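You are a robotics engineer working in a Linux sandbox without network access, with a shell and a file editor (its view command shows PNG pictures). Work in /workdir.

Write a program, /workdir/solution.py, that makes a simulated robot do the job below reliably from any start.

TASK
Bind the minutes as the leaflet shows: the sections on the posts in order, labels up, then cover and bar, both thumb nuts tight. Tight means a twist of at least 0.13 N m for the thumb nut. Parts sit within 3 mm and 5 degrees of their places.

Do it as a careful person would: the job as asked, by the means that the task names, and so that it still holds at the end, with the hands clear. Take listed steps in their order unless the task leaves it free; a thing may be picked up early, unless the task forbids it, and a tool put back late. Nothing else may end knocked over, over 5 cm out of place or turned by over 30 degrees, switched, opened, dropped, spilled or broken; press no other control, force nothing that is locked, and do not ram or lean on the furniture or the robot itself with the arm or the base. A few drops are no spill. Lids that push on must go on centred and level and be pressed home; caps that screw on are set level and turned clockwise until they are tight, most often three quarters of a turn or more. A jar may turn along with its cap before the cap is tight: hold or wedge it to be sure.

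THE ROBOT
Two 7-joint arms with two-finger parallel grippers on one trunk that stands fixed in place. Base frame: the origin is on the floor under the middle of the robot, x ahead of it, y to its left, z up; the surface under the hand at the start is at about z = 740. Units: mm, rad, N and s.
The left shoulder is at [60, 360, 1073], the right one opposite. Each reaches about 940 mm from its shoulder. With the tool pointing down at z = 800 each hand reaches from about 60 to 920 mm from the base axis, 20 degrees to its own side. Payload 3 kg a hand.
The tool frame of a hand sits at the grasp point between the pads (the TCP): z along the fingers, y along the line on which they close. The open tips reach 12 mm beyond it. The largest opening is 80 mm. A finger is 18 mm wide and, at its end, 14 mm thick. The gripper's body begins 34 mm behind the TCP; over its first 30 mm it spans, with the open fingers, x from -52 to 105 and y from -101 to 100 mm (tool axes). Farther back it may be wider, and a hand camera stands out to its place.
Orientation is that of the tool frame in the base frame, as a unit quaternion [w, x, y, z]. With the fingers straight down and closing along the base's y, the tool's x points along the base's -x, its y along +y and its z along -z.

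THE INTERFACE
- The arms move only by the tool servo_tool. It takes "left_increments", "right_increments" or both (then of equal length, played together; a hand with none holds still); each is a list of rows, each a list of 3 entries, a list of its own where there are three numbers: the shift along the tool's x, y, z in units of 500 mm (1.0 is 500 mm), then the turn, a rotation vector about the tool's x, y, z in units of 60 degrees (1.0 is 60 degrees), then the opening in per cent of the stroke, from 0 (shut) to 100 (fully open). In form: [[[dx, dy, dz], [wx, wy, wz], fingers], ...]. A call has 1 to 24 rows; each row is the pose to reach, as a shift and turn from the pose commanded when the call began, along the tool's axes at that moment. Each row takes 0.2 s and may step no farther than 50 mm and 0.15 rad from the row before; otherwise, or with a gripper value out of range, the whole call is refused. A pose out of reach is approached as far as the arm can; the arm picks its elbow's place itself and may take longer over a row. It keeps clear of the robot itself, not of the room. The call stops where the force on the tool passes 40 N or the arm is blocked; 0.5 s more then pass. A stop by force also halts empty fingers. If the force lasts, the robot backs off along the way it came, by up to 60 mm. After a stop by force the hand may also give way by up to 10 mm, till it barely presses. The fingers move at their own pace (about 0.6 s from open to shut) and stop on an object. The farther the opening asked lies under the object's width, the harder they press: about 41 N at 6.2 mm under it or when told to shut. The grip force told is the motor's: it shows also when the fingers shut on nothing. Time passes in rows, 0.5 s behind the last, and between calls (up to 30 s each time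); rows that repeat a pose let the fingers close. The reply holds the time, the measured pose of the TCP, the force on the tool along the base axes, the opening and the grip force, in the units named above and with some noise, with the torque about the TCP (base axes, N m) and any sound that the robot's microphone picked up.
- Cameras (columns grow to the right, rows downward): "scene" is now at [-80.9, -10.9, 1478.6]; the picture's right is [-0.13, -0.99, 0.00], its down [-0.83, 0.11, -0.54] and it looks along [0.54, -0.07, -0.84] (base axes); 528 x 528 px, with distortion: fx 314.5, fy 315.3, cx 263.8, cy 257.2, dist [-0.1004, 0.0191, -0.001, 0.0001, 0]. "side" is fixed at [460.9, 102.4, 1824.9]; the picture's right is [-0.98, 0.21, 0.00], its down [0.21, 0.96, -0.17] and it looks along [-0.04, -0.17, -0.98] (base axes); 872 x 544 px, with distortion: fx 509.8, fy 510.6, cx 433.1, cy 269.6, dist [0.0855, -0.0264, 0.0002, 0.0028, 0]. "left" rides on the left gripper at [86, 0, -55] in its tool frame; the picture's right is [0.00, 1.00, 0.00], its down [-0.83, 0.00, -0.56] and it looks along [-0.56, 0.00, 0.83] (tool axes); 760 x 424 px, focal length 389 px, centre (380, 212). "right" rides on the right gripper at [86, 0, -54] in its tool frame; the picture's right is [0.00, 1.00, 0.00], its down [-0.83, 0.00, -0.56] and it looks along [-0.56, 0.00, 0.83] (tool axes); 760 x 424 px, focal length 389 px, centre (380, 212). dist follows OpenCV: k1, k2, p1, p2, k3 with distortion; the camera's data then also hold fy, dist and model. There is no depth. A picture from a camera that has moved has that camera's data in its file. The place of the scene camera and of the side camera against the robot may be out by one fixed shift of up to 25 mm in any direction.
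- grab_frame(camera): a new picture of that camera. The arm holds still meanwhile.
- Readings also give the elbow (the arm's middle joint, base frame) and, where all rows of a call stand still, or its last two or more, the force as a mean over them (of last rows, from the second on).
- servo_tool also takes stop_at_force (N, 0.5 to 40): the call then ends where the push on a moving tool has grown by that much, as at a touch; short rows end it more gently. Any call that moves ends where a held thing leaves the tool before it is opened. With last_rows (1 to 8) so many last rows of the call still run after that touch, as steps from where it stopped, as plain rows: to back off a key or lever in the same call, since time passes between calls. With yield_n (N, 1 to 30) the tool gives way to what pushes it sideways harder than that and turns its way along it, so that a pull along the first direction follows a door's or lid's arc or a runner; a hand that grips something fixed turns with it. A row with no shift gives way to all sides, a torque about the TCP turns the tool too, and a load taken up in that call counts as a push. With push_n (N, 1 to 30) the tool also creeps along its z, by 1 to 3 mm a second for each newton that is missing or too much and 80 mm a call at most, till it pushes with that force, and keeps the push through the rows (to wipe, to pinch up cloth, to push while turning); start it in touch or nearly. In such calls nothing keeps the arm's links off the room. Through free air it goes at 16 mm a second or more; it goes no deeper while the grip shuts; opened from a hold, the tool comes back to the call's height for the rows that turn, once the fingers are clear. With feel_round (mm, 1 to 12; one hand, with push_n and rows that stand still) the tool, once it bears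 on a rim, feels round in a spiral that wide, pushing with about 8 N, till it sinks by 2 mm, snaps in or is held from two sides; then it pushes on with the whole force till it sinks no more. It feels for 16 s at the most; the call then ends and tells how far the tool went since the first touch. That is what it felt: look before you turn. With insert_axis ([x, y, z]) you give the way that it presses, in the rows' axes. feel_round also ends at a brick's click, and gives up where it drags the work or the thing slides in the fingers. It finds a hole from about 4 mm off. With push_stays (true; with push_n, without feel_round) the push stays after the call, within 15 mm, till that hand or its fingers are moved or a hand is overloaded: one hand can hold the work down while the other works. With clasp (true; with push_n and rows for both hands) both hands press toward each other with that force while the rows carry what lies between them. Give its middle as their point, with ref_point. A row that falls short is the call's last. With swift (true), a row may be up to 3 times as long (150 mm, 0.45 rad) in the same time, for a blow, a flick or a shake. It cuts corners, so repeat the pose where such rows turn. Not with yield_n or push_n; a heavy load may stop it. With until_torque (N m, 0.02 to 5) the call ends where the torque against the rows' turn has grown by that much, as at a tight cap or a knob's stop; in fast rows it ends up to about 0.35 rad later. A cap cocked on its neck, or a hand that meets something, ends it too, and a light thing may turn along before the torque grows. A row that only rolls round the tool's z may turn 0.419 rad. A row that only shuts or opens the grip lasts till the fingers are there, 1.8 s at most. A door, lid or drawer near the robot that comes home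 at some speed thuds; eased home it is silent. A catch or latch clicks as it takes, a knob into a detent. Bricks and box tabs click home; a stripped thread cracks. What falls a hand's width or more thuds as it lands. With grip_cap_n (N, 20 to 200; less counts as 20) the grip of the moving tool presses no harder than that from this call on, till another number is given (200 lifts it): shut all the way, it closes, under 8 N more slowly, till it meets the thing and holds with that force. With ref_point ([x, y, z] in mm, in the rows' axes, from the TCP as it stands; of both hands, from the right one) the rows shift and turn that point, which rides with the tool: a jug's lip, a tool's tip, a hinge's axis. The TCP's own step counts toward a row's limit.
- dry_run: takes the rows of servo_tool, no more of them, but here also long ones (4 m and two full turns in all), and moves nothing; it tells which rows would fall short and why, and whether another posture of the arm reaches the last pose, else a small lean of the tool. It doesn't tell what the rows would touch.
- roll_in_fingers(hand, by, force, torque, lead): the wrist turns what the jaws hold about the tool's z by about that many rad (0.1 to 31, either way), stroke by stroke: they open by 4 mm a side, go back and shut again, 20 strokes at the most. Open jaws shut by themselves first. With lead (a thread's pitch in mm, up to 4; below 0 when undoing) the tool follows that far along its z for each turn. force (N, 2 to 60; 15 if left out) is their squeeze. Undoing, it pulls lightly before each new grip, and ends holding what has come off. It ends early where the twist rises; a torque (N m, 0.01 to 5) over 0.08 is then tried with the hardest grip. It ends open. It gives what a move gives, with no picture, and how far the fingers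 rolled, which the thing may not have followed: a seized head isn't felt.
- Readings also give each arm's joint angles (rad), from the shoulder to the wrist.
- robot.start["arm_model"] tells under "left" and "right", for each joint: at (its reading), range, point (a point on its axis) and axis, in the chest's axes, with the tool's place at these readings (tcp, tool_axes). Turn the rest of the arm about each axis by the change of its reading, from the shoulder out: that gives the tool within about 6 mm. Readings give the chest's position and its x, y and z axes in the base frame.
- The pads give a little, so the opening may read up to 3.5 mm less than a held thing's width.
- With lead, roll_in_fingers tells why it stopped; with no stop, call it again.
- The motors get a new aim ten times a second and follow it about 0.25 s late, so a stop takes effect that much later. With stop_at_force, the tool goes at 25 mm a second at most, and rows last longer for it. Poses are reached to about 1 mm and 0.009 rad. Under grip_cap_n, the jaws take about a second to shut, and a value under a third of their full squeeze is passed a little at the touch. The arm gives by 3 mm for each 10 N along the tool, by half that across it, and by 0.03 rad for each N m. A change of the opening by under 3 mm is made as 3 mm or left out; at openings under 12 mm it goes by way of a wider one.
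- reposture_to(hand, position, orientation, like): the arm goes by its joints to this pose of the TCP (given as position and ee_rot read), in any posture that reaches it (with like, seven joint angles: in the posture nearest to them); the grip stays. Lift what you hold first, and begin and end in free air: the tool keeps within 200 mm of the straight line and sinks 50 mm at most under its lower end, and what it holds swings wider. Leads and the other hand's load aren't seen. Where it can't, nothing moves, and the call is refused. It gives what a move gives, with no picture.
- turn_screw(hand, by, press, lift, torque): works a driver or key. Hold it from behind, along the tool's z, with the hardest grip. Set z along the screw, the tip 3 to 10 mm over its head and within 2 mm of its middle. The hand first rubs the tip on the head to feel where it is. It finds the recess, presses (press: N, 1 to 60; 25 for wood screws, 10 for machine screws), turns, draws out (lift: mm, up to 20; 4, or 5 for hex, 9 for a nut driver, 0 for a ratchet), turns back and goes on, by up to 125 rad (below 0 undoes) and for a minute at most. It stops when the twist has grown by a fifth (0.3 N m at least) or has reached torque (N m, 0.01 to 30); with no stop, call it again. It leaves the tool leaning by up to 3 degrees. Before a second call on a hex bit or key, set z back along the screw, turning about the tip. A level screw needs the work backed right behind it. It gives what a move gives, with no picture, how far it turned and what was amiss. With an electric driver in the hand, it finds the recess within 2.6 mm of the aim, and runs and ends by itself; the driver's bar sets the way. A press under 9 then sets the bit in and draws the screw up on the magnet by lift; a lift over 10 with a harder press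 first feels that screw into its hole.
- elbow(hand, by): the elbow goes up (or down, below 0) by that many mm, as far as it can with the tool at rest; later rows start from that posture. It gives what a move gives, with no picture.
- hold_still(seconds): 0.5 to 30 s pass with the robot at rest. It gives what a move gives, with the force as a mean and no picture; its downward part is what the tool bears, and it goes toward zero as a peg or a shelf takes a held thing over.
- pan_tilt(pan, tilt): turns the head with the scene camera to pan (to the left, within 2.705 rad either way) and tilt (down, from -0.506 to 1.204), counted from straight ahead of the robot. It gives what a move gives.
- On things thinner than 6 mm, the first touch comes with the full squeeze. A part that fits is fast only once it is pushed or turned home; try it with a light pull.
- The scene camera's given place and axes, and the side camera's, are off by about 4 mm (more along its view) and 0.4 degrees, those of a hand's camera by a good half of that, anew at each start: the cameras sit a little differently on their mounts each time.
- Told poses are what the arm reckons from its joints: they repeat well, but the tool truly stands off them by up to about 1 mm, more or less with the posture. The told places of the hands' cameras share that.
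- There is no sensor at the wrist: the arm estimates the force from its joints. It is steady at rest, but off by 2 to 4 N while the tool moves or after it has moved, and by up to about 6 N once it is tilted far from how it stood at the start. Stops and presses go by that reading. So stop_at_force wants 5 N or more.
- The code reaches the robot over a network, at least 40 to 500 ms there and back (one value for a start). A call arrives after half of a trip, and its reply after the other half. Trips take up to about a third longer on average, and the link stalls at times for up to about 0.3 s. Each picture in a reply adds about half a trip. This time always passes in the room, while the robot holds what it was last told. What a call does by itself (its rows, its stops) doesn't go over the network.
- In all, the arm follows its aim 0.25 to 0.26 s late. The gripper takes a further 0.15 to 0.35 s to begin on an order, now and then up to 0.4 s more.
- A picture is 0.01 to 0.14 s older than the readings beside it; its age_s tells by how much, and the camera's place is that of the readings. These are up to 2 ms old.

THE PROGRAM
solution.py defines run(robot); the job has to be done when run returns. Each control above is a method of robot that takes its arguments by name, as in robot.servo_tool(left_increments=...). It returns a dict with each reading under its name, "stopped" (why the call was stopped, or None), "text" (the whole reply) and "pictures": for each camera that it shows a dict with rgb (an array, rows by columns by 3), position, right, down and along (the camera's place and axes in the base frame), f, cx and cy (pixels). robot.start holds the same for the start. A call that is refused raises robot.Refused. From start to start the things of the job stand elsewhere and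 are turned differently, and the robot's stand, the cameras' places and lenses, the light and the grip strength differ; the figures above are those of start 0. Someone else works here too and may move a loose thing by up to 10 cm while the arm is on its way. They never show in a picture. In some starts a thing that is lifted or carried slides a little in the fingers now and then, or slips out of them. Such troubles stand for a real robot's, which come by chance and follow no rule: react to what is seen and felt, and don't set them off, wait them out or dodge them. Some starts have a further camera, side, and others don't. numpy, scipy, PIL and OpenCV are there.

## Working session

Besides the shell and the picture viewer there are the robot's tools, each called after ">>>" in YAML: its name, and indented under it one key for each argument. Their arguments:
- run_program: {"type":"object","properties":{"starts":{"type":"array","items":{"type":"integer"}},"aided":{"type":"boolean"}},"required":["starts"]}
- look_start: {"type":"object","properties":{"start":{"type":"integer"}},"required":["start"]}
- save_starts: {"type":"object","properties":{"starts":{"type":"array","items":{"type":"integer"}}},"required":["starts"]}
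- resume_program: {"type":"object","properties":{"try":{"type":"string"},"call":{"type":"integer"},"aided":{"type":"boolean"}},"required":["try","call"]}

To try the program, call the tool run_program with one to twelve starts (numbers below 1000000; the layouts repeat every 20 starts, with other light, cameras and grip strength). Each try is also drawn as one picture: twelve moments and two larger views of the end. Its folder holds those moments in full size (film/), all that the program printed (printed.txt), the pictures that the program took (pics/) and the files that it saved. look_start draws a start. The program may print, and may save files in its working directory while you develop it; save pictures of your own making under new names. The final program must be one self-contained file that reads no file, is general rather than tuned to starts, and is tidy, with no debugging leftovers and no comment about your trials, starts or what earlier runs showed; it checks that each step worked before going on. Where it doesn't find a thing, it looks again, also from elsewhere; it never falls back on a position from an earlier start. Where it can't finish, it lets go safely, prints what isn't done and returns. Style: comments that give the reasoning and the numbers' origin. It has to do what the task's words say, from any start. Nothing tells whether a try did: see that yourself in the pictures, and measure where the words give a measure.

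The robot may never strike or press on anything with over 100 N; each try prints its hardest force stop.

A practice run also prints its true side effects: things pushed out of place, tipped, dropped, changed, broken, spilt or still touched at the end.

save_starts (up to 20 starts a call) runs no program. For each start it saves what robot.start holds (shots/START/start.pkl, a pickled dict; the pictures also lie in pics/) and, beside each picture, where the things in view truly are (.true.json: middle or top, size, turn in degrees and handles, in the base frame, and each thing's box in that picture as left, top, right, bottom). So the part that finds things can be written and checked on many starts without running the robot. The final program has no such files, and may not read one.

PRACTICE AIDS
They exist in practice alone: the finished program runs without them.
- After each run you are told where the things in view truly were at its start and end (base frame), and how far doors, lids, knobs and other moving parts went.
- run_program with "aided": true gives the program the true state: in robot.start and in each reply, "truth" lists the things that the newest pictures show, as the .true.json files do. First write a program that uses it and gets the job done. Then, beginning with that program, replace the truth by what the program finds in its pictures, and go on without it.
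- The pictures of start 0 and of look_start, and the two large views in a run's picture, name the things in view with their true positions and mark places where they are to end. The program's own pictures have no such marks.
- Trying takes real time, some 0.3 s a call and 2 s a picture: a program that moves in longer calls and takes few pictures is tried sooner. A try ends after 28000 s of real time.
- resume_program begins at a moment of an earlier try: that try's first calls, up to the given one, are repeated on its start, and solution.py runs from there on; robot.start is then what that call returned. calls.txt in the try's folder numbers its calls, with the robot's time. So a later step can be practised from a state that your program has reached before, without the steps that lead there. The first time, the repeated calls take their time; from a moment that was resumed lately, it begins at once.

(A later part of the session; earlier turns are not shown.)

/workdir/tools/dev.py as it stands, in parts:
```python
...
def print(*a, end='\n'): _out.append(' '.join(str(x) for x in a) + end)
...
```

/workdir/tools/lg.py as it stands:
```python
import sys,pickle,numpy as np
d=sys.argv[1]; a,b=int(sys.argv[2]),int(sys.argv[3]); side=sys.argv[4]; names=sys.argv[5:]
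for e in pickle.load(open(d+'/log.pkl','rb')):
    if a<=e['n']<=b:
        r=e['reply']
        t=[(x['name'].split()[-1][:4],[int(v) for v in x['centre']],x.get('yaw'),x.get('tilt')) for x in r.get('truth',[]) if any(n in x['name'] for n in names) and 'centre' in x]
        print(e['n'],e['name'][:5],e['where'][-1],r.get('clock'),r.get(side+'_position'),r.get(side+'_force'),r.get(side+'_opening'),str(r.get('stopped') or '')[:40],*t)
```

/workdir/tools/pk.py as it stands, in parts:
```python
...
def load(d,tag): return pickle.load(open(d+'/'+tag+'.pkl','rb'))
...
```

>>> run_program:
  starts: [405,422,423,424,425,426,427,428,429,430,431,432]

```text
start 405: the program ran to its end; ended at 981 s after 548 calls; force stops 0; side effects: none; picture: runs/084_start405/film.png
truly, at the start (base frame, mm): orange section middle [558.0, -168.0, 829.0], turned 41.0 degrees; purple section middle [558.0, -285.0, 829.0], turned 40.0 degrees; blue section middle [558.0, -90.0, 829.0], turned 39.0 degrees; green section middle [558.0, -207.0, 829.0], turned 39.0 degrees; yellow section middle [558.0, -129.0, 829.0], turned 38.0 degrees; red section middle [558.0, -246.0, 829.0], turned 37.0 degrees; binder cover middle [558.0, -324.0, 825.0], turned -57.0 degrees; clamp bar middle [568.0, 260.0, 763.0], turned -90.0 degrees; thumb nut middle [589.0, 191.0, 756.0], turned -16.0 degrees; thumb nut middle [439.0, 163.0, 756.0], turned -99.0 degrees; binder back middle [573.0, 70.0, 774.0], turned -90.0 degrees; binding board middle [538.0, 50.0, 764.0], turned -90.0 degrees; white lead middle [644.0, -540.0, 743.0]; white plug middle [735.0, -504.0, 747.0], turned -90.0 degrees; white plug middle [735.0, -576.0, 747.0], turned -90.0 degrees; loudspeaker middle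 [863.0, -500.0, 816.0], turned -90.0 degrees
truly, at the end (base frame, mm): orange section middle [571.0, 63.0, 755.0], turned -91.0 degrees; purple section middle [572.0, 63.0, 760.0], turned -91.0 degrees; blue section middle [570.0, 63.0, 765.0], turned -91.0 degrees; green section middle [571.0, 62.0, 770.0], turned -91.0 degrees; yellow section middle [570.0, 62.0, 775.0], turned -91.0 degrees; red section middle [570.0, 62.0, 780.0], turned -91.0 degrees; binder cover middle [571.0, 68.0, 784.0], turned -91.0 degrees; clamp bar middle [571.0, 131.0, 787.0], turned -91.0 degrees; thumb nut middle [532.0, 131.0, 796.0], turned 157.0 degrees; thumb nut middle [612.0, 130.0, 796.0], turned 36.0 degrees; white lead middle [644.0, -540.0, 743.0]
DONE ['red@198', 'navy@291'] slips 3 hookfails 3

start 422: the program ran to its end; ended at 1293 s after 562 calls; force stops 0; side effects: none; picture: runs/084_start422/film.png
truly, at the start (base frame, mm): orange section middle [558.0, -268.0, 829.0], turned 49.0 degrees; purple section middle [558.0, -385.0, 829.0], turned 48.0 degrees; blue section middle [558.0, -190.0, 829.0], turned 47.0 degrees; green section middle [558.0, -307.0, 829.0], turned 46.0 degrees; yellow section middle [558.0, -229.0, 829.0], turned 45.0 degrees; red section middle [558.0, -346.0, 829.0], turned 44.0 degrees; binder cover middle [558.0, -424.0, 825.0], turned -59.0 degrees; clamp bar middle [568.0, 160.0, 763.0], turned -90.0 degrees; thumb nut middle [470.0, 301.0, 756.0], turned -37.0 degrees; thumb nut middle [466.0, 233.0, 756.0], turned -8.0 degrees; binder back middle [573.0, -30.0, 774.0], turned -90.0 degrees; binding board middle [538.0, -50.0, 764.0], turned -90.0 degrees; white lead middle [644.0, -640.0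, 743.0]; white plug middle [735.0, -604.0, 747.0], turned -90.0 degrees; binder leaflet middle [859.0, -98.0, 873.0], turned -101.0 degrees
truly, at the end (base frame, mm): orange section middle [576.0, 50.0, 755.0], turned -90.0 degrees; purple section middle [575.0, 50.0, 760.0], turned -90.0 degrees; blue section middle [575.0, 50.0, 765.0], turned -90.0 degrees; green section middle [577.0, 30.0, 770.0], turned -90.0 degrees; yellow section middle [559.0, -228.0, 829.0], turned 56.0 degrees; red section middle [558.0, -345.0, 829.0], turned 55.0 degrees; binder cover middle [558.0, -423.0, 825.0], turned -8.0 degrees; clamp bar middle [568.0, 161.0, 763.0], turned -90.0 degrees; thumb nut middle [470.0, 302.0, 756.0], turned -37.0 degrees; thumb nut middle [466.0, 234.0, 756.0], turned -8.0 degrees; white lead middle [644.0, -640.0, 743.0]
FAILED at call 557 nt('STEP', s, robot.n)
             ~~~~~~~~~^^
  File "solution.py", line 1778, in steps
    self.bind(colour)
    ~~~~~~~~~^^^^^^^^
  File "solution.py", line 1445, in bind
    raise Trouble(f"the {colour} sheet did not go on the posts")
<run_path>.Trouble: the green sheet did not go on the posts
 ['blue@92', 'green@152', 'green@174', 'green@215', 'green@256', 'green@292', 'green@328', 'green@369', 'green@411', 'green@447', 'green@484', 'green@521'] slips 2 hookfails 0

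start 423: the program ran to its end; ended at 682 s after 385 calls; force stops 0; side effects: none; picture: runs/084_start423/film.png
truly, at the start (base frame, mm): orange section middle [408.0, -218.0, 829.0], turned 44.0 degrees; purple section middle [408.0, -335.0, 829.0], turned 43.0 degrees; blue section middle [408.0, -140.0, 829.0], turned 43.0 degrees; green section middle [408.0, -257.0, 829.0], turned 42.0 degrees; yellow section middle [408.0, -179.0, 829.0], turned 41.0 degrees; red section middle [408.0, -296.0, 829.0], turned 40.0 degrees; binder cover middle [408.0, -374.0, 825.0], turned -57.0 degrees; clamp bar middle [418.0, 210.0, 763.0], turned -90.0 degrees; thumb nut middle [295.0, 331.0, 756.0], turned 95.0 degrees; thumb nut middle [404.0, 149.0, 756.0], turned -96.0 degrees; binder leaflet middle [673.0, 7.0, 873.0], turned -93.0 degrees; white plug middle [585.0, -554.0, 747.0], turned -90.0 degrees; loudspeaker middle [713.0, -550.0, 816.0], turned -90.0 degrees; white lead middle [494.0, -590.0, 743.0]; white plug middle [585.0, -626.0, 747.0], turned -90.0 degrees; binder back middle [423.0, 20.0, 774.0], turned -90.0 degrees
truly, at the end (base frame, mm): orange section middle [426.0, 12.0, 755.0], turned -90.0 degrees; purple section middle [426.0, 12.0, 760.0], turned -90.0 degrees; blue section middle [425.0, 12.0, 765.0], turned -90.0 degrees; green section middle [426.0, 12.0, 770.0], turned -90.0 degrees; yellow section middle [426.0, 12.0, 775.0], turned -90.0 degrees; red section middle [425.0, 12.0, 780.0], turned -90.0 degrees; binder cover middle [426.0, 18.0, 784.0], turned -90.0 degrees; clamp bar middle [426.0, 80.0, 787.0], turned -90.0 degrees; thumb nut middle [385.0, 80.0, 796.0], turned -81.0 degrees;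 thumb nut middle [465.0, 80.0, 796.0], turned 38.0 degrees; white lead middle [494.0, -590.0, 743.0]; white plug middle [585.0, -554.0, 747.0], turned -90.0 degrees; white plug middle [585.0, -626.0, 747.0], turned -90.0 degrees; loudspeaker middle [713.0, -550.0, 816.0], turned -90.0 degrees
DONE [] slips 0 hookfails 0

start 424: the program ran to its end; ended at 885 s after 494 calls; force stops 0; side effects: none; picture: runs/084_start424/film.png
truly, at the start (base frame, mm): orange section middle [508.0, -268.0, 829.0], turned 35.0 degrees; purple section middle [508.0, -385.0, 829.0], turned 35.0 degrees; blue section middle [508.0, -190.0, 829.0], turned 34.0 degrees; green section middle [508.0, -307.0, 829.0], turned 34.0 degrees; yellow section middle [508.0, -229.0, 829.0], turned 33.0 degrees; red section middle [508.0, -346.0, 829.0], turned 32.0 degrees; binder cover middle [508.0, -424.0, 825.0], turned -51.0 degrees; clamp bar middle [518.0, 160.0, 763.0], turned -90.0 degrees; thumb nut middle [635.0, 107.0, 756.0], turned 123.0 degrees; thumb nut middle [435.0, 78.0, 756.0], turned 126.0 degrees; binder back middle [523.0, -30.0, 774.0], turned -90.0 degrees; binding board middle [488.0, -50.0, 764.0], turned -90.0 degrees; binder leaflet middle [777.0, -3.0, 873.0], turned -86.0 degrees
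truly, at the end (base frame, mm): orange section middle [523.0, -37.0, 755.0], turned -91.0 degrees; purple section middle [523.0, -37.0, 760.0], turned -91.0 degrees; blue section middle [523.0, -37.0, 765.0], turned -91.0 degrees; green section middle [523.0, -37.0, 770.0], turned -91.0 degrees; yellow section middle [523.0, -36.0, 775.0], turned -91.0 degrees; red section middle [522.0, -36.0, 780.0], turned -91.0 degrees; binder cover middle [523.0, -30.0, 784.0], turned -91.0 degrees; clamp bar middle [524.0, 32.0, 787.0], turned -91.0 degrees; thumb nut middle [484.0, 33.0, 796.0], turned -41.0 degrees; thumb nut middle [564.0, 32.0, 796.0], turned -113.0 degrees; white lead middle [594.0, -640.0, 743.0]
DONE ['yellow@174', 'yellow@196'] slips 1 hookfails 1

start 425: the program ran to its end; ended at 761 s after 398 calls; force stops 0; side effects: none; picture: runs/084_start425/film.png
truly, at the start (base frame, mm): orange section middle [558.0, -168.0, 829.0], turned 41.0 degrees; purple section middle [558.0, -285.0, 829.0], turned 40.0 degrees; blue section middle [558.0, -90.0, 829.0], turned 39.0 degrees; green section middle [558.0, -207.0, 829.0], turned 39.0 degrees; yellow section middle [558.0, -129.0, 829.0], turned 38.0 degrees; red section middle [558.0, -246.0, 829.0], turned 37.0 degrees; binder cover middle [558.0, -324.0, 825.0], turned -57.0 degrees; clamp bar middle [568.0, 260.0, 763.0], turned -90.0 degrees; thumb nut middle [589.0, 191.0, 756.0], turned -16.0 degrees; thumb nut middle [439.0, 163.0, 756.0], turned -99.0 degrees; white lead middle [644.0, -540.0, 743.0]; binder back middle [573.0, 70.0, 774.0], turned -90.0 degrees; white plug middle [735.0, -504.0, 747.0], turned -90.0 degrees; binding board middle [538.0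, 50.0, 764.0], turned -90.0 degrees; white plug middle [735.0, -576.0, 747.0], turned -90.0 degrees; binder leaflet middle [858.0, -3.0, 873.0], turned -83.0 degrees
truly, at the end (base frame, mm): orange section middle [575.0, 66.0, 755.0], turned -90.0 degrees; purple section middle [576.0, 66.0, 760.0], turned -90.0 degrees; blue section middle [575.0, 66.0, 765.0], turned -90.0 degrees; green section middle [575.0, 66.0, 770.0], turned -90.0 degrees; yellow section middle [576.0, 65.0, 775.0], turned -90.0 degrees; red section middle [575.0, 65.0, 780.0], turned -90.0 degrees; binder cover middle [576.0, 71.0, 784.0], turned -90.0 degrees; clamp bar middle [576.0, 134.0, 787.0], turned -90.0 degrees; thumb nut middle [535.0, 134.0, 796.0], turned 171.0 degrees; thumb nut middle [615.0, 134.0, 796.0], turned 37.0 degrees; white lead middle [644.0, -540.0, 743.0]
DONE [] slips 0 hookfails 0

start 426: the program ran to its end; ended at 725 s after 401 calls; force stops 0; side effects: none; picture: runs/084_start426/film.png
truly, at the start (base frame, mm): orange section middle [458.0, -318.0, 829.0], turned 31.0 degrees; purple section middle [458.0, -435.0, 829.0], turned 31.0 degrees; blue section middle [458.0, -240.0, 829.0], turned 30.0 degrees; green section middle [458.0, -357.0, 829.0], turned 30.0 degrees; yellow section middle [458.0, -279.0, 829.0], turned 29.0 degrees; red section middle [458.0, -396.0, 829.0], turned 29.0 degrees; binder cover middle [458.0, -474.0, 825.0], turned -45.0 degrees; clamp bar middle [468.0, 110.0, 763.0], turned -90.0 degrees; thumb nut middle [573.0, 180.0, 756.0], turned -161.0 degrees; thumb nut middle [557.0, 43.0, 756.0], turned -68.0 degrees; binder leaflet middle [741.0, 5.0, 873.0], turned -92.0 degrees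; binder back middle [473.0, -80.0, 774.0], turned -90.0 degrees; binding board middle [438.0, -100.0, 764.0], turned -90.0 degrees; white plug middle [635.0, -654.0, 747.0], turned -90.0 degrees; white lead middle [544.0, -690.0, 743.0]
truly, at the end (base frame, mm): orange section middle [473.0, -86.0, 755.0], turned -89.0 degrees; purple section middle [472.0, -86.0, 760.0], turned -89.0 degrees; blue section middle [471.0, -86.0, 765.0], turned -89.0 degrees; green section middle [473.0, -86.0, 770.0], turned -89.0 degrees; yellow section middle [472.0, -87.0, 775.0], turned -90.0 degrees; red section middle [472.0, -86.0, 780.0], turned -90.0 degrees; binder cover middle [472.0, -80.0, 784.0], turned -90.0 degrees; clamp bar middle [472.0, -18.0, 787.0], turned -90.0 degrees; thumb nut middle [431.0, -18.0, 796.0], turned 18.0 degrees; thumb nut middle [511.0, -18.0, 796.0], turned 67.0 degrees; white lead middle [544.0, -690.0, 743.0]; white plug middle [635.0, -654.0, 747.0], turned -90.0 degrees; white plug middle [635.0, -726.0, 747.0], turned -90.0 degrees
DONE [] slips 0 hookfails 0

start 427: the program ran to its end; ended at 742 s after 383 calls; force stops 0; side effects: none; picture: runs/084_start427/film.png
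truly, at the start (base frame, mm): orange section middle [608.0, -268.0, 829.0], turned 37.0 degrees; purple section middle [608.0, -385.0, 829.0], turned 36.0 degrees; blue section middle [608.0, -190.0, 829.0], turned 36.0 degrees; green section middle [608.0, -307.0, 829.0], turned 35.0 degrees; yellow section middle [608.0, -229.0, 829.0], turned 34.0 degrees; red section middle [608.0, -346.0, 829.0], turned 34.0 degrees; binder cover middle [608.0, -424.0, 825.0], turned -49.0 degrees; clamp bar middle [618.0, 160.0, 763.0], turned -90.0 degrees; thumb nut middle [689.0, 273.0, 756.0], turned 86.0 degrees; thumb nut middle [606.0, 212.0, 756.0], turned 91.0 degrees; binder back middle [623.0, -30.0, 774.0], turned -90.0 degrees; binding board middle [588.0, -50.0, 764.0], turned -90.0 degrees
truly, at the end (base frame, mm): orange section middle [624.0, -36.0, 755.0], turned -89.0 degrees; purple section middle [623.0, -36.0, 760.0], turned -89.0 degrees; blue section middle [623.0, -36.0, 765.0], turned -89.0 degrees; green section middle [624.0, -36.0, 770.0], turned -89.0 degrees; yellow section middle [623.0, -36.0, 775.0], turned -89.0 degrees; red section middle [623.0, -36.0, 780.0], turned -89.0 degrees; binder cover middle [624.0, -31.0, 784.0], turned -89.0 degrees; clamp bar middle [621.0, 31.0, 787.0], turned -89.0 degrees; thumb nut middle [582.0, 31.0, 796.0], turned -96.0 degrees; thumb nut middle [662.0, 33.0, 796.0], turned -141.0 degrees
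DONE [] slips 0 hookfails 0

start 428: the program ran to its end; ended at 773 s after 361 calls; force stops 0; side effects: none; picture: runs/084_start428/film.png
truly, at the start (base frame, mm): orange section middle [608.0, -218.0, 829.0], turned 38.0 degrees; purple section middle [608.0, -335.0, 829.0], turned 38.0 degrees; blue section middle [608.0, -140.0, 829.0], turned 37.0 degrees; green section middle [608.0, -257.0, 829.0], turned 37.0 degrees; yellow section middle [608.0, -179.0, 829.0], turned 36.0 degrees; red section middle [608.0, -296.0, 829.0], turned 35.0 degrees; binder cover middle [608.0, -374.0, 825.0], turned -49.0 degrees; clamp bar middle [618.0, 210.0, 763.0], turned -90.0 degrees; thumb nut middle [561.0, 369.0, 756.0], turned -43.0 degrees; thumb nut middle [708.0, 307.0, 756.0], turned -145.0 degrees; binder back middle [623.0, 20.0, 774.0], turned -90.0 degrees; binding board middle [588.0, 0.0, 764.0], turned -90.0 degrees; binder leaflet middle [910.0, 56.0, 873.0], turned -97.0 degrees; white lead middle [694.0, -590.0, 743.0]
truly, at the end (base frame, mm): orange section middle [622.0, 15.0, 755.0], turned -90.0 degrees; purple section middle [621.0, 15.0, 760.0], turned -90.0 degrees; blue section middle [622.0, 15.0, 765.0], turned -90.0 degrees; green section middle [622.0, 15.0, 770.0], turned -90.0 degrees; yellow section middle [621.0, 15.0, 775.0], turned -91.0 degrees; red section middle [621.0, 15.0, 780.0], turned -91.0 degrees; binder cover middle [622.0, 20.0, 784.0], turned -90.0 degrees; clamp bar middle [622.0, 82.0, 787.0], turned -90.0 degrees; thumb nut middle [712.0, 141.0, 756.0], turned -172.0 degrees; thumb nut middle [582.0, 83.0, 796.0], turned 44.0 degrees
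FAILED at call 354 n(end, self.set_nut(end))
    ~~~~~~~~~~~~~~~^^^^^^^^^^^^^^^^^^^^^^^^
  File "solution.py", line 1732, in screw_down
    tip = self.see_set_nut(end)
  File "solution.py", line 1749, in see_set_nut
    raise Trouble("a thumb nut is not on its post")
<run_path>.Trouble: a thumb nut is not on its post
 [] slips 1 hookfails 0

start 429: the program ran to its end; ended at 732 s after 388 calls; force stops 0; side effects: none; picture: runs/084_start429/film.png
truly, at the start (base frame, mm): orange section middle [608.0, -268.0, 829.0], turned 32.0 degrees; purple section middle [608.0, -385.0, 829.0], turned 32.0 degrees; blue section middle [608.0, -190.0, 829.0], turned 31.0 degrees; green section middle [608.0, -307.0, 829.0], turned 31.0 degrees; yellow section middle [608.0, -229.0, 829.0], turned 30.0 degrees; red section middle [608.0, -346.0, 829.0], turned 30.0 degrees; binder cover middle [608.0, -424.0, 825.0], turned -46.0 degrees; clamp bar middle [618.0, 160.0, 763.0], turned -90.0 degrees; thumb nut middle [713.0, 313.0, 756.0], turned 110.0 degrees; thumb nut middle [698.0, 95.0, 756.0], turned -106.0 degrees; binder back middle [623.0, -30.0, 774.0], turned -90.0 degrees; binding board middle [588.0, -50.0, 764.0], turned -90.0 degrees
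truly, at the end (base frame, mm): orange section middle [624.0, -33.0, 755.0], turned -90.0 degrees; purple section middle [625.0, -33.0, 760.0], turned -90.0 degrees; blue section middle [624.0, -33.0, 765.0], turned -90.0 degrees; green section middle [625.0, -33.0, 770.0], turned -90.0 degrees; yellow section middle [625.0, -33.0, 775.0], turned -90.0 degrees; red section middle [625.0, -33.0, 780.0], turned -90.0 degrees; binder cover middle [625.0, -27.0, 784.0], turned -90.0 degrees; clamp bar middle [624.0, 36.0, 787.0], turned -90.0 degrees; thumb nut middle [584.0, 35.0, 796.0], turned -58.0 degrees; thumb nut middle [664.0, 35.0, 796.0], turned 8.0 degrees
DONE [] slips 0 hookfails 0

start 430: the program ran to its end; ended at 729 s after 397 calls; force stops 0; side effects: none; picture: runs/084_start430/film.png
truly, at the start (base frame, mm): orange section middle [408.0, -118.0, 829.0], turned 40.0 degrees; purple section middle [408.0, -235.0, 829.0], turned 39.0 degrees; blue section middle [408.0, -40.0, 829.0], turned 39.0 degrees; green section middle [408.0, -157.0, 829.0], turned 38.0 degrees; yellow section middle [408.0, -79.0, 829.0], turned 37.0 degrees; red section middle [408.0, -196.0, 829.0], turned 37.0 degrees; binder cover middle [408.0, -274.0, 825.0], turned -53.0 degrees; clamp bar middle [418.0, 310.0, 763.0], turned -90.0 degrees; thumb nut middle [382.0, 487.0, 756.0], turned -35.0 degrees; thumb nut middle [418.0, 257.0, 756.0], turned 144.0 degrees; binder leaflet middle [668.0, 167.0, 873.0], turned -89.0 degrees; binder back middle [423.0, 120.0, 774.0], turned -90.0 degrees; binding board middle [388.0, 100.0, 764.0], turned -90.0 degrees; white plug middle [585.0, -454.0, 747.0], turned -90.0 degrees; loudspeaker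 middle [713.0, -450.0, 816.0], turned -90.0 degrees; white lead middle [494.0, -490.0, 743.0]
truly, at the end (base frame, mm): orange section middle [421.0, 116.0, 755.0], turned -90.0 degrees; purple section middle [421.0, 116.0, 760.0], turned -90.0 degrees; blue section middle [421.0, 116.0, 765.0], turned -90.0 degrees; green section middle [421.0, 116.0, 770.0], turned -90.0 degrees; yellow section middle [421.0, 116.0, 775.0], turned -90.0 degrees; red section middle [421.0, 116.0, 780.0], turned -90.0 degrees; binder cover middle [420.0, 121.0, 784.0], turned -90.0 degrees; clamp bar middle [420.0, 184.0, 787.0], turned -90.0 degrees; thumb nut middle [380.0, 184.0, 796.0], turned 149.0 degrees; thumb nut middle [460.0, 184.0, 796.0], turned -84.0 degrees; white lead middle [494.0, -490.0, 743.0]; white plug middle [585.0, -454.0, 747.0], turned -90.0 degrees; white plug middle [585.0, -526.0, 747.0], turned -90.0 degrees; loudspeaker middle [713.0, -450.0, 816.0], turned -90.0 degrees
DONE [] slips 1 hookfails 0

start 431: the program ran to its end; ended at 718 s after 370 calls; force stops 0; side effects: none; picture: runs/084_start431/film.png
truly, at the start (base frame, mm): orange section middle [458.0, -118.0, 829.0], turned 40.0 degrees; purple section middle [458.0, -235.0, 829.0], turned 40.0 degrees; blue section middle [458.0, -40.0, 829.0], turned 39.0 degrees; green section middle [458.0, -157.0, 829.0], turned 38.0 degrees; yellow section middle [458.0, -79.0, 829.0], turned 38.0 degrees; red section middle [458.0, -196.0, 829.0], turned 37.0 degrees; binder cover middle [458.0, -274.0, 825.0], turned -53.0 degrees; clamp bar middle [468.0, 310.0, 763.0], turned -90.0 degrees; thumb nut middle [560.0, 374.0, 756.0], turned 86.0 degrees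; thumb nut middle [341.0, 393.0, 756.0], turned 44.0 degrees; binder leaflet middle [741.0, 137.0, 873.0], turned -91.0 degrees; binder back middle [473.0, 120.0, 774.0], turned -90.0 degrees; binding board middle [438.0, 100.0, 764.0], turned -90.0 degrees; white plug middle [635.0, -454.0, 747.0], turned -90.0 degrees; white lead middle [544.0, -490.0, 743.0]
truly, at the end (base frame, mm): orange section middle [473.0, 112.0, 755.0], turned -89.0 degrees; purple section middle [474.0, 112.0, 760.0], turned -89.0 degrees; blue section middle [474.0, 112.0, 765.0], turned -89.0 degrees; green section middle [474.0, 112.0, 770.0], turned -89.0 degrees; yellow section middle [474.0, 112.0, 775.0], turned -89.0 degrees; red section middle [474.0, 112.0, 780.0], turned -89.0 degrees; binder cover middle [474.0, 118.0, 784.0], turned -89.0 degrees; clamp bar middle [473.0, 180.0, 787.0], turned -89.0 degrees; thumb nut middle [433.0, 180.0, 796.0], turned -88.0 degrees; thumb nut middle [513.0, 181.0, 796.0], turned 159.0 degrees; white lead middle [544.0, -490.0, 743.0]; white plug middle [635.0, -454.0, 747.0], turned -90.0 degrees; white plug middle [635.0, -526.0, 747.0], turned -90.0 degrees
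DONE [] slips 0 hookfails 0

start 432: the program ran to its end; ended at 842 s after 381 calls; force stops 0; side effects: none; picture: runs/084_start432/film.png
truly, at the start (base frame, mm): orange section middle [458.0, -268.0, 829.0], turned 47.0 degrees; purple section middle [458.0, -385.0, 829.0], turned 46.0 degrees; blue section middle [458.0, -190.0, 829.0], turned 45.0 degrees; green section middle [458.0, -307.0, 829.0], turned 44.0 degrees; yellow section middle [458.0, -229.0, 829.0], turned 43.0 degrees; red section middle [458.0, -346.0, 829.0], turned 42.0 degrees; binder cover middle [458.0, -424.0, 825.0], turned -58.0 degrees; clamp bar middle [468.0, 160.0, 763.0], turned -90.0 degrees; thumb nut middle [337.0, 107.0, 756.0], turned 179.0 degrees; thumb nut middle [425.0, 349.0, 756.0], turned 108.0 degrees; binder leaflet middle [752.0, -51.0, 873.0], turned -91.0 degrees; binder back middle [473.0, -30.0, 774.0], turned -90.0 degrees; binding board middle [438.0, -50.0, 764.0], turned -90.0 degrees
truly, at the end (base frame, mm): orange section middle [474.0, -31.0, 755.0], turned -90.0 degrees; purple section middle [474.0, -31.0, 760.0], turned -90.0 degrees; blue section middle [475.0, -31.0, 765.0], turned -90.0 degrees; green section middle [474.0, -31.0, 770.0], turned -90.0 degrees; yellow section middle [474.0, -31.0, 775.0], turned -90.0 degrees; red section middle [474.0, -31.0, 780.0], turned -90.0 degrees; binder cover middle [474.0, -26.0, 784.0], turned -90.0 degrees; clamp bar middle [474.0, 37.0, 787.0], turned -90.0 degrees; thumb nut middle [514.0, 37.0, 796.0], turned -52.0 degrees; thumb nut middle [434.0, 37.0, 796.0], turned -64.0 degrees; white lead middle [544.0, -640.0, 743.0]; white plug middle [635.0,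 -604.0, 747.0], turned -90.0 degrees; white plug middle [635.0, -676.0, 747.0], turned -90.0 degrees
DONE [] slips 0 hookfails 0
```

```bash
cd /workdir && sed -n '/--- green/,$p' runs/084_start422/out.txt | grep -v "^in rack\|^posts\|^saved" | cut -c1-120 | sed -n '3,30p'; echo ======; sed -n '/STEP the first/,$p' runs/084_start428/out.txt | cut -c1-170 | head -12; python tools/lg.py runs/084_start428 338 350 left
```

```text
!! 151 carry stopped in row 5 (right hand): the held thing left the tool; the commanded pose is now the []
sheet 3 [ 11.36 110.12  18.03] [0.99 0.11 0.  ] [ 0.01 -0.16  0.99] 0.92
label up True
on post [134.72 126.38]
off [  -8.8 -110.9    6.1]
!! 172 drag stopped in row 5 (left hand): the force on the tool changed by as much as was asked; the c []
sheet 3 [ 18.48 218.45  24.28] [ 1.   -0.    0.01] [-0.01  0.01  1.  ] 0.69
sheet 3 [ 18.48 218.45  24.28] [ 1.   -0.    0.01] [-0.01  0.01  1.  ] 0.69
sheet 3 [ 18.48 218.45  24.28] [ 1.   -0.    0.01] [-0.01  0.01  1.  ] 0.69
label up True
on post [20.23 20.89]
off [-1.  -3.  -0.5]
down [ 0.05 -8.31 -1.1 ] [ 1.6 -1.8  1. ] (np.float64(30.0), 35) (9.0, 15)
!! 208 tip_up stopped in row 16 (right hand): the force on the tool changed by as much as was asked; the []
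touch stopped in row 16 (right hand) [ 0.15 17.69 -0.1 ] [-0.4 -2.8 -0.2]
tipped 79.9 [ 0.8 -2.5 -2.5]
sheet 3 [ 19.66 225.99  24.11] [1.   0.   0.01] [-0.01  0.02  1.  ] 0.7
sheet 3 [ 19.66 225.99  24.11] [1.   0.   0.01] [-0.01  0.02  1.  ] 0.7
sheet 3 [ 19.66 225.99  24.11] [1.   0.   0.01] [-0.01  0.02  1.  ] 0.7
label up True
on post [13.   13.04]
off [ 0.2  4.5 -0. ]
down [ 0.51 -8.62 -1.5 ] [ 0.5 -0.7  2.5] (np.float64(30.0), 35) (9.0, 15)
!! 249 tip_up stopped in row 13 (right hand): the force on the tool changed by as much as was asked; the []
touch stopped in row 13 (right hand) [ 0.31 10.78 -0.2 ] [ 1.1 -2.1  0.1]
tipped 79.9 [ 0.7 -3.3 -1.7]
sheet 3 [ 19.76 226.11  24.55] [1.   0.   0.01] [-0.01  0.02  1.  ] 0.7
label up True
======
STEP the first thumb nut 322
nut [0.89 0.25 0.  ] 0.64
ways [(np.float64(0.97), 749, [-0.0, -0.0, -1.0]), (np.float64(0.874), 749, [0.0, 0.0, 1.0])] 0.874
nut grip 22.4 [-0.46  0.79  2.9 ] 33.3
tip [0.35 0.87 0.  ] 0.58
sunk [ 0.01 -0.28 -1.79] [-2.1 -1.2  6.9]
felt [-6.29  1.12 -5.09] 
right_elbow: [-43.0, -399.3, 1380.0]
left joints allow a turn about the tool's z of: [3.665, -3.142]
the left tool went since the first touch: [-5.6, 1.4, -0.5]
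chest position: [-0.4, -0.2, 1072.8]
chest axes: [[1.0, 0.0, 0.0004], [0.0, 1.0, 0.0], [-0.0004, 0.0, 1.0]]
338 servo release 718.8 [657.3, 87.0, 810.6] [0.8, 0.6, 1.1] 37.7 
339 servo screw_down 720.7 [664.5, 85.1, 803.5] [-0.7, -1.2, 0.5] 37.7 
340 servo roll 723.0 [664.5, 84.5, 803.4] [0.3, 0.1, 1.4] 37.7 
341 servo stroke 724.7 [663.7, 85.3, 803.2] [-2.3, 0.7, 0.9] 23.1 
342 servo stroke 726.6 [663.7, 85.0, 806.0] [-1.2, 0.1, -0.3] 23.1 
343 servo roll 729.9 [663.8, 85.2, 807.6] [-0.4, 0.3, 3.6] 23.1 
344 servo stroke 732.5 [663.6, 85.1, 807.4] [-1.5, -0.4, 0.9] 38.1 
345 servo roll 735.8 [663.9, 85.0, 807.7] [-1.0, -0.9, 0.7] 38.1 
346 servo stroke 737.6 [663.6, 84.7, 807.4] [-1.5, 0.1, 0.7] 3.4 
347 servo release 739.7 [663.5, 84.8, 807.5] [-0.7, -0.6, 0.7] 48.3 
348 servo leave_nut 744.8 [663.7, 84.6, 857.3] [0.2, -0.1, 0.8] 48.3 
349 servo park 746.8 [663.7, 84.6, 857.3] [0.1, 0.1, -0.1] 48.3 
350 servo look_from 752.1 [581.2, 22.2, 1145.4] [-1.1, -1.1, 0.6] 48.3 
```

```bash
cd /workdir && python tools/lg.py runs/084_start422 245 255 right; python - <<'E'
import pickle
st=pickle.load(open('/workdir/runs/084_start422/end.pkl','rb'))
print(st['posts'],st['rack'],st['stack'],st['floor'],{k:v[1] for k,v in st['slots'].items()})
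E
grep -c "^tipped 79" runs/084_start422/out.txt; grep "^touch" runs/084_start422/out.txt | cut -c1-80; grep -h -B3 "^tipped" runs/084_start4{05,24}/out.txt | grep "^down\|^touch\|^tipped" | cut -c1-100
```

```text
245 elbow raise_elbow 529.5 [558.4, -5.6, 919.5] [0.9, -2.1, 0.9] 79.9 
246 servo tip_up 531.5 [558.5, -23.8, 806.1] [-0.3, -0.5, -0.1] 79.9 
247 servo tip_up 534.2 [558.9, -14.4, 787.8] [0.5, -0.7, 2.5] 79.9 
248 servo tip_up 535.8 [558.8, -14.2, 789.6] [1.2, -0.3, 1.0] 79.9 
249 servo tip_up 539.2 [558.7, 5.0, 789.1] [1.1, -2.1, 0.1] 79.9 stopped in row 13 (right hand): the forc
250 servo tip_up 545.0 [558.1, 13.1, 846.1] [0.5, -5.9, -0.4] 79.9 
251 servo tip_up 548.7 [557.9, 36.4, 880.7] [2.6, -3.0, -0.6] 79.9 
252 servo grip 555.2 [557.7, 37.6, 881.6] [1.8, -2.7, 1.9] 9.2 
253 servo release 557.7 [557.3, 37.2, 880.4] [0.7, -3.3, -1.7] 79.9 
254 servo tip_up 559.6 [557.6, 17.8, 950.6] [2.0, -1.2, -1.0] 79.9 
255 servo tip_up 560.9 [556.9, -22.5, 949.2] [0.4, -0.3, 2.1] 79.9 
('F', array([574.53418449, 119.4417053 , 798.69277654]), -0.06285524136745071) ('F', array([ 553.61064532, -189.81395042,  748.69277654]), 0.08749940834280373) 18.0 748.7 {'yellow': np.float64(50.0), 'green': np.float64(18.0), 'red': np.float64(84.0), 'navy': None}
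10
touch stopped in row 16 (right hand) [ 0.15 17.69 -0.1 ] [-0.4 -2.8 -0.2]
touch stopped in row 13 (right hand) [ 0.31 10.78 -0.2 ] [ 1.1 -2.1  0.1]
touch stopped in row 13 (right hand) [ 0.26 11.02 -1.1 ] [ 1.1 -3.2 -0.7]
touch stopped in row 12 (right hand) [ 0.21 10.67 -0.9 ] [ 0.  -2.7  0. ]
touch stopped in row 14 (right hand) [ 0.15 10.53  0.2 ] [-0.8 -4.7 -0.4]
touch stopped in row 13 (right hand) [ 0.1  10.67 -0.4 ] [ 0.3 -1.2  1.9]
touch stopped in row 13 (right hand) [ 0.7  10.89 -0.8 ] [ 0.8 -1.8  0.1]
touch stopped in row 13 (right hand) [ 0.75 10.85 -0.9 ] [ 1.3 -2.5  0.8]
touch stopped in row 14 (right hand) [-0.48 12.98 -1.3 ] [-0.8 -4.5  0.5]
touch stopped in row 13 (right hand) [ 0.74 10.68 -0.5 ] [-1.  -2.  -0.9]
down [-0.03 -7.83 -1.3 ] [ 0.3 -2.1  1.3] (np.float64(30.0), 35) (15.0, 15)
touch stopped in row 9 (right hand): [0.57 3.37 0.2 ] [ 0.2 -3.2  0.8]
tipped 2.8 [ 0.6 -2.   2.8]
down [-0.17  8.12 -0.84] [-1.5  0.7  2.7] (np.float64(30.0), 35) (np.float64(8.246498103992085), 15)
touch stopped in row 24 (right hand) [ -1.57 -32.08  -0.24] [-1.3  1.5 -1.4]
tipped 6.2 [-4.3  4.6  0.6]
```

```bash
cd /workdir && python - <<'E'
import pickle
L=pickle.load(open('runs/084_start428/log.pkl','rb'))
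for e in L:
    if e['n'] in(336,337): print(e['n'],e['kw'],e['reply']['left_position'],e['reply']['left_force'],e['reply']['stopped'],[l for l in e['reply']['text'].split('\n') if not any(l.startswith(k) for k in('left_','right_','chest','clock','head'))])
E
python tools/lg.py runs/084_start428 333 335 left; grep -h "^sunk\|^felt" runs/08[34]_*/out.txt | cut -c1-60 | awk '{printf "%s | ", $0} END {print ""}' | tr -s ' ' | cut -c1-3800
```

```text
336 {'stop_at_force': 12} [663.5, 85.6, 813.9] [-2.1, -1.2, 6.9] None ["left joints allow a turn about the tool's z of: [3.665, -3.142]"]
337 {'push_n': 8, 'feel_round': 4} [657.2, 87.0, 810.6] [-5.5, 2.3, 11.2] None ["left joints allow a turn about the tool's z of: [3.665, -3.142]", 'the left tool went since the first touch: [-5.6, 1.4, -0.5]']
333 grab_ look_close None None None None 
334 servo set_nut 694.3 [663.8, 86.7, 828.0] [-0.3, -0.7, 0.3] 22.4 
335 servo sink_on_posts 696.0 [663.7, 86.5, 818.9] [-1.1, -0.7, 0.6] 22.4 
sunk [-0.23 -0.06 -4.49] [ 0.3 1.5 -1.5] | sunk [ 0.11 0.69 -4.79] [-0.2 3.2 -0.7] | sunk [ 0.14 0.18 -4.5 ] [ 0. 0.1 -0.5] | sunk [-0.19 -0.42 -5.68] [ 1.9 -0.9 0.1] | sunk [-0.62 -0.56 -2.48] [-0.5 0.9 5.6] | sunk [-0.22 -0.06 -4.58] [ 0.5 -1.5 -1.2] | sunk [ 0.03 -0.87 -4.4 ] [1.1 0.4 1.3] | sunk [-0.6 -0.44 -4.5 ] [0.2 0. 0.4] | sunk [-0.33 0.27 -4.8 ] [-0.8 -1.9 2. ] | sunk [-0.05 0.03 -4. ] [ 1.2 1.3 -0.3] | sunk [-0.04 0.06 -4.6 ] [ 0.8 0.6 -2.2] | sunk [-0.05 -0.06 -4.6 ] [-0.2 2.5 -2.2] | sunk [-0.07 -0.19 -3.81] [1.4 1.6 0.6] | sunk [-0.46 0.55 -4.31] [ 0.7 1.2 -1.6] | sunk [-0.39 0.75 -4.11] [-1.9 2.2 1.3] | sunk [ 0.24 0.56 -4.42] [ 1.2 -0.6 1.4] | sunk [-0.21 1.01 -4.82] [-0.5 -0.2 -0.7] | sunk [-0.1 0.08 -4.52] [0.5 0.9 1.2] | sunk [-0.22 -0.27 -4.7 ] [-0.8 2.9 1.2] | sunk [-0.23 0.12 -4.7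 ] [-0.2 1.8 1.1] | sunk [ 0.38 0.58 -4.8 ] [-0.5 2.9 1.6] | sunk [ 0.8 -0.18 -4.62] [-0.6 0.4 0. ] | sunk [ 0.58 -0.11 -1.92] [-2. -0.1 7.9] | felt [-0.92 0.29 -6.42] uch: [-1.7, 0.7, -4.7] | sunk [ 0.25 -0.77 -0.4 ] [-2.7 2. 9.2] | felt [-0.55 0.93 -5.6 ] ent since the first touch: [-0.8, 1 | sunk [ 0.06 0.83 -4.82] [1.4 0.7 0.4] | sunk [-0.25 0.5 -4.72] [1. 2.2 0.2] | sunk [ 0.12 0.46 -4.42] [0. 2.8 0.3] | sunk [ 0.13 0.07 -4.27] [ 0.3 -1. 0.8] | sunk [ 0.18 -0.33 -3.87] [ 1.7 -3.2 0.5] | sunk [-0.27 -0.16 -4.57] [-0.8 -1.6 0.3] | sunk [ 0.15 0.45 -4.3 ] [-0.9 1.6 -1.1] | sunk [-0.37 0.12 -4.9 ] [-0.1 1.2 -2.5] | sunk [-0.12 -0.31 -0.4 ] [-2.3 3.1 9.9] | felt [-4.22 -3.81 -5.4 ] e the first touch: [-3.8, -3.2, -5. | sunk [-0.12 -0.25 -3.91] [-0.3 -1.3 0.3] | sunk [-0.31 0.85 -4.71] [ 0.1 -1.1 -3. ] | sunk [-0.09 0.32 -4.81] [ 0.4 3.5 -1.8] | sunk [-0.1 -0.17 -3.99] [-1.3 -0.1 2.1] | sunk [ 1.09 0.45 -4.89] [-1.7 -1.3 3.1] | sunk [ 0.44 -0.02 -4.29] [0.1 2.4 1. ] | sunk [-0.84 0.04 -5.89] [3.4 0.8 0.9] | sunk [-1.72 0.21 -4.69] [-1.3 0.5 3.2] | sunk [-0.78 -0.26 -4.79] [-1.1 1.1 -2.1] | sunk [-0.25 0.02 -4.3 ] [ 0.3 -2.4 -0.5] | sunk [ 0.14 0.11 -4.5 ] [-0.3 -2.5 -1.6] | sunk [-0.09 -0.14 -4.6 ] [-0.7 1.1 -0.5] | sunk [ 0.34 -0.34 -4.29] [-0.9 -0.8 -0.6] | sunk [ 0.78 0.33 -4.89] [-1.3 -1. -0.1] | sunk [ 0.01 0.28 -4.29] [-4.4 0.2 0.1] | sunk [-0.5 -0.08 -4.9 ] [ 0.4 1.5 -3.2] | sunk [ 0.18 -0.26 -4.6 ] [-0.5 0.3 -1.7] | sunk [-0.33 0.6 -5. ] [-1.6 1. -2.2] | sunk [ 0.18 -0.67 -4.49] [ 0.5 -0.3 0.7] | sunk [-0.39 -0.43 -4.69] [ 0.3 -1.5 0.5] | sunk [ 0.01 -0.28 -1.79] [-2.1 -1.2 6.9] | felt [-6.29 1.12 -5.09] | sunk [-0.82 -0.31 -5.2 ] [ 0.5 -0.3 1.6] | sunk [-0.91 -0.49 -4.6 ] [-0.3 -1.8 0.8] | sunk [-0.81 -0.1 -4.7 ] [-1.9 1.6 -0.3] | sunk [-0.72 -0.34 -4.19] [-1.4 0.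 1. ] | sunk [-0.2 -0.58 -4.09] [-0.3 -0.3 -0.8] | sunk [-0.51 0.33 -4.39] [-0.8 1.3 0.9] | sunk [ 0.72 0.15 -4.29] [ 1. -2.1 -2.1] | sunk [ 0.23 0.31 -4.59] [-1.5 -0.8 -1.1] | sunk [ 0.09 0.42 -4.49] [0. 2.3 0.5] | sunk [ 0.26 -0.24 -4.09] [ 0.6 -2.1 -0.3] | sunk [ 0.01 -0.46 -4.39] [ 1.7 -3.1 -5.4] | sunk [-0.17 -0.08 -4.89] [0.3 0.1 0. ] | 
```

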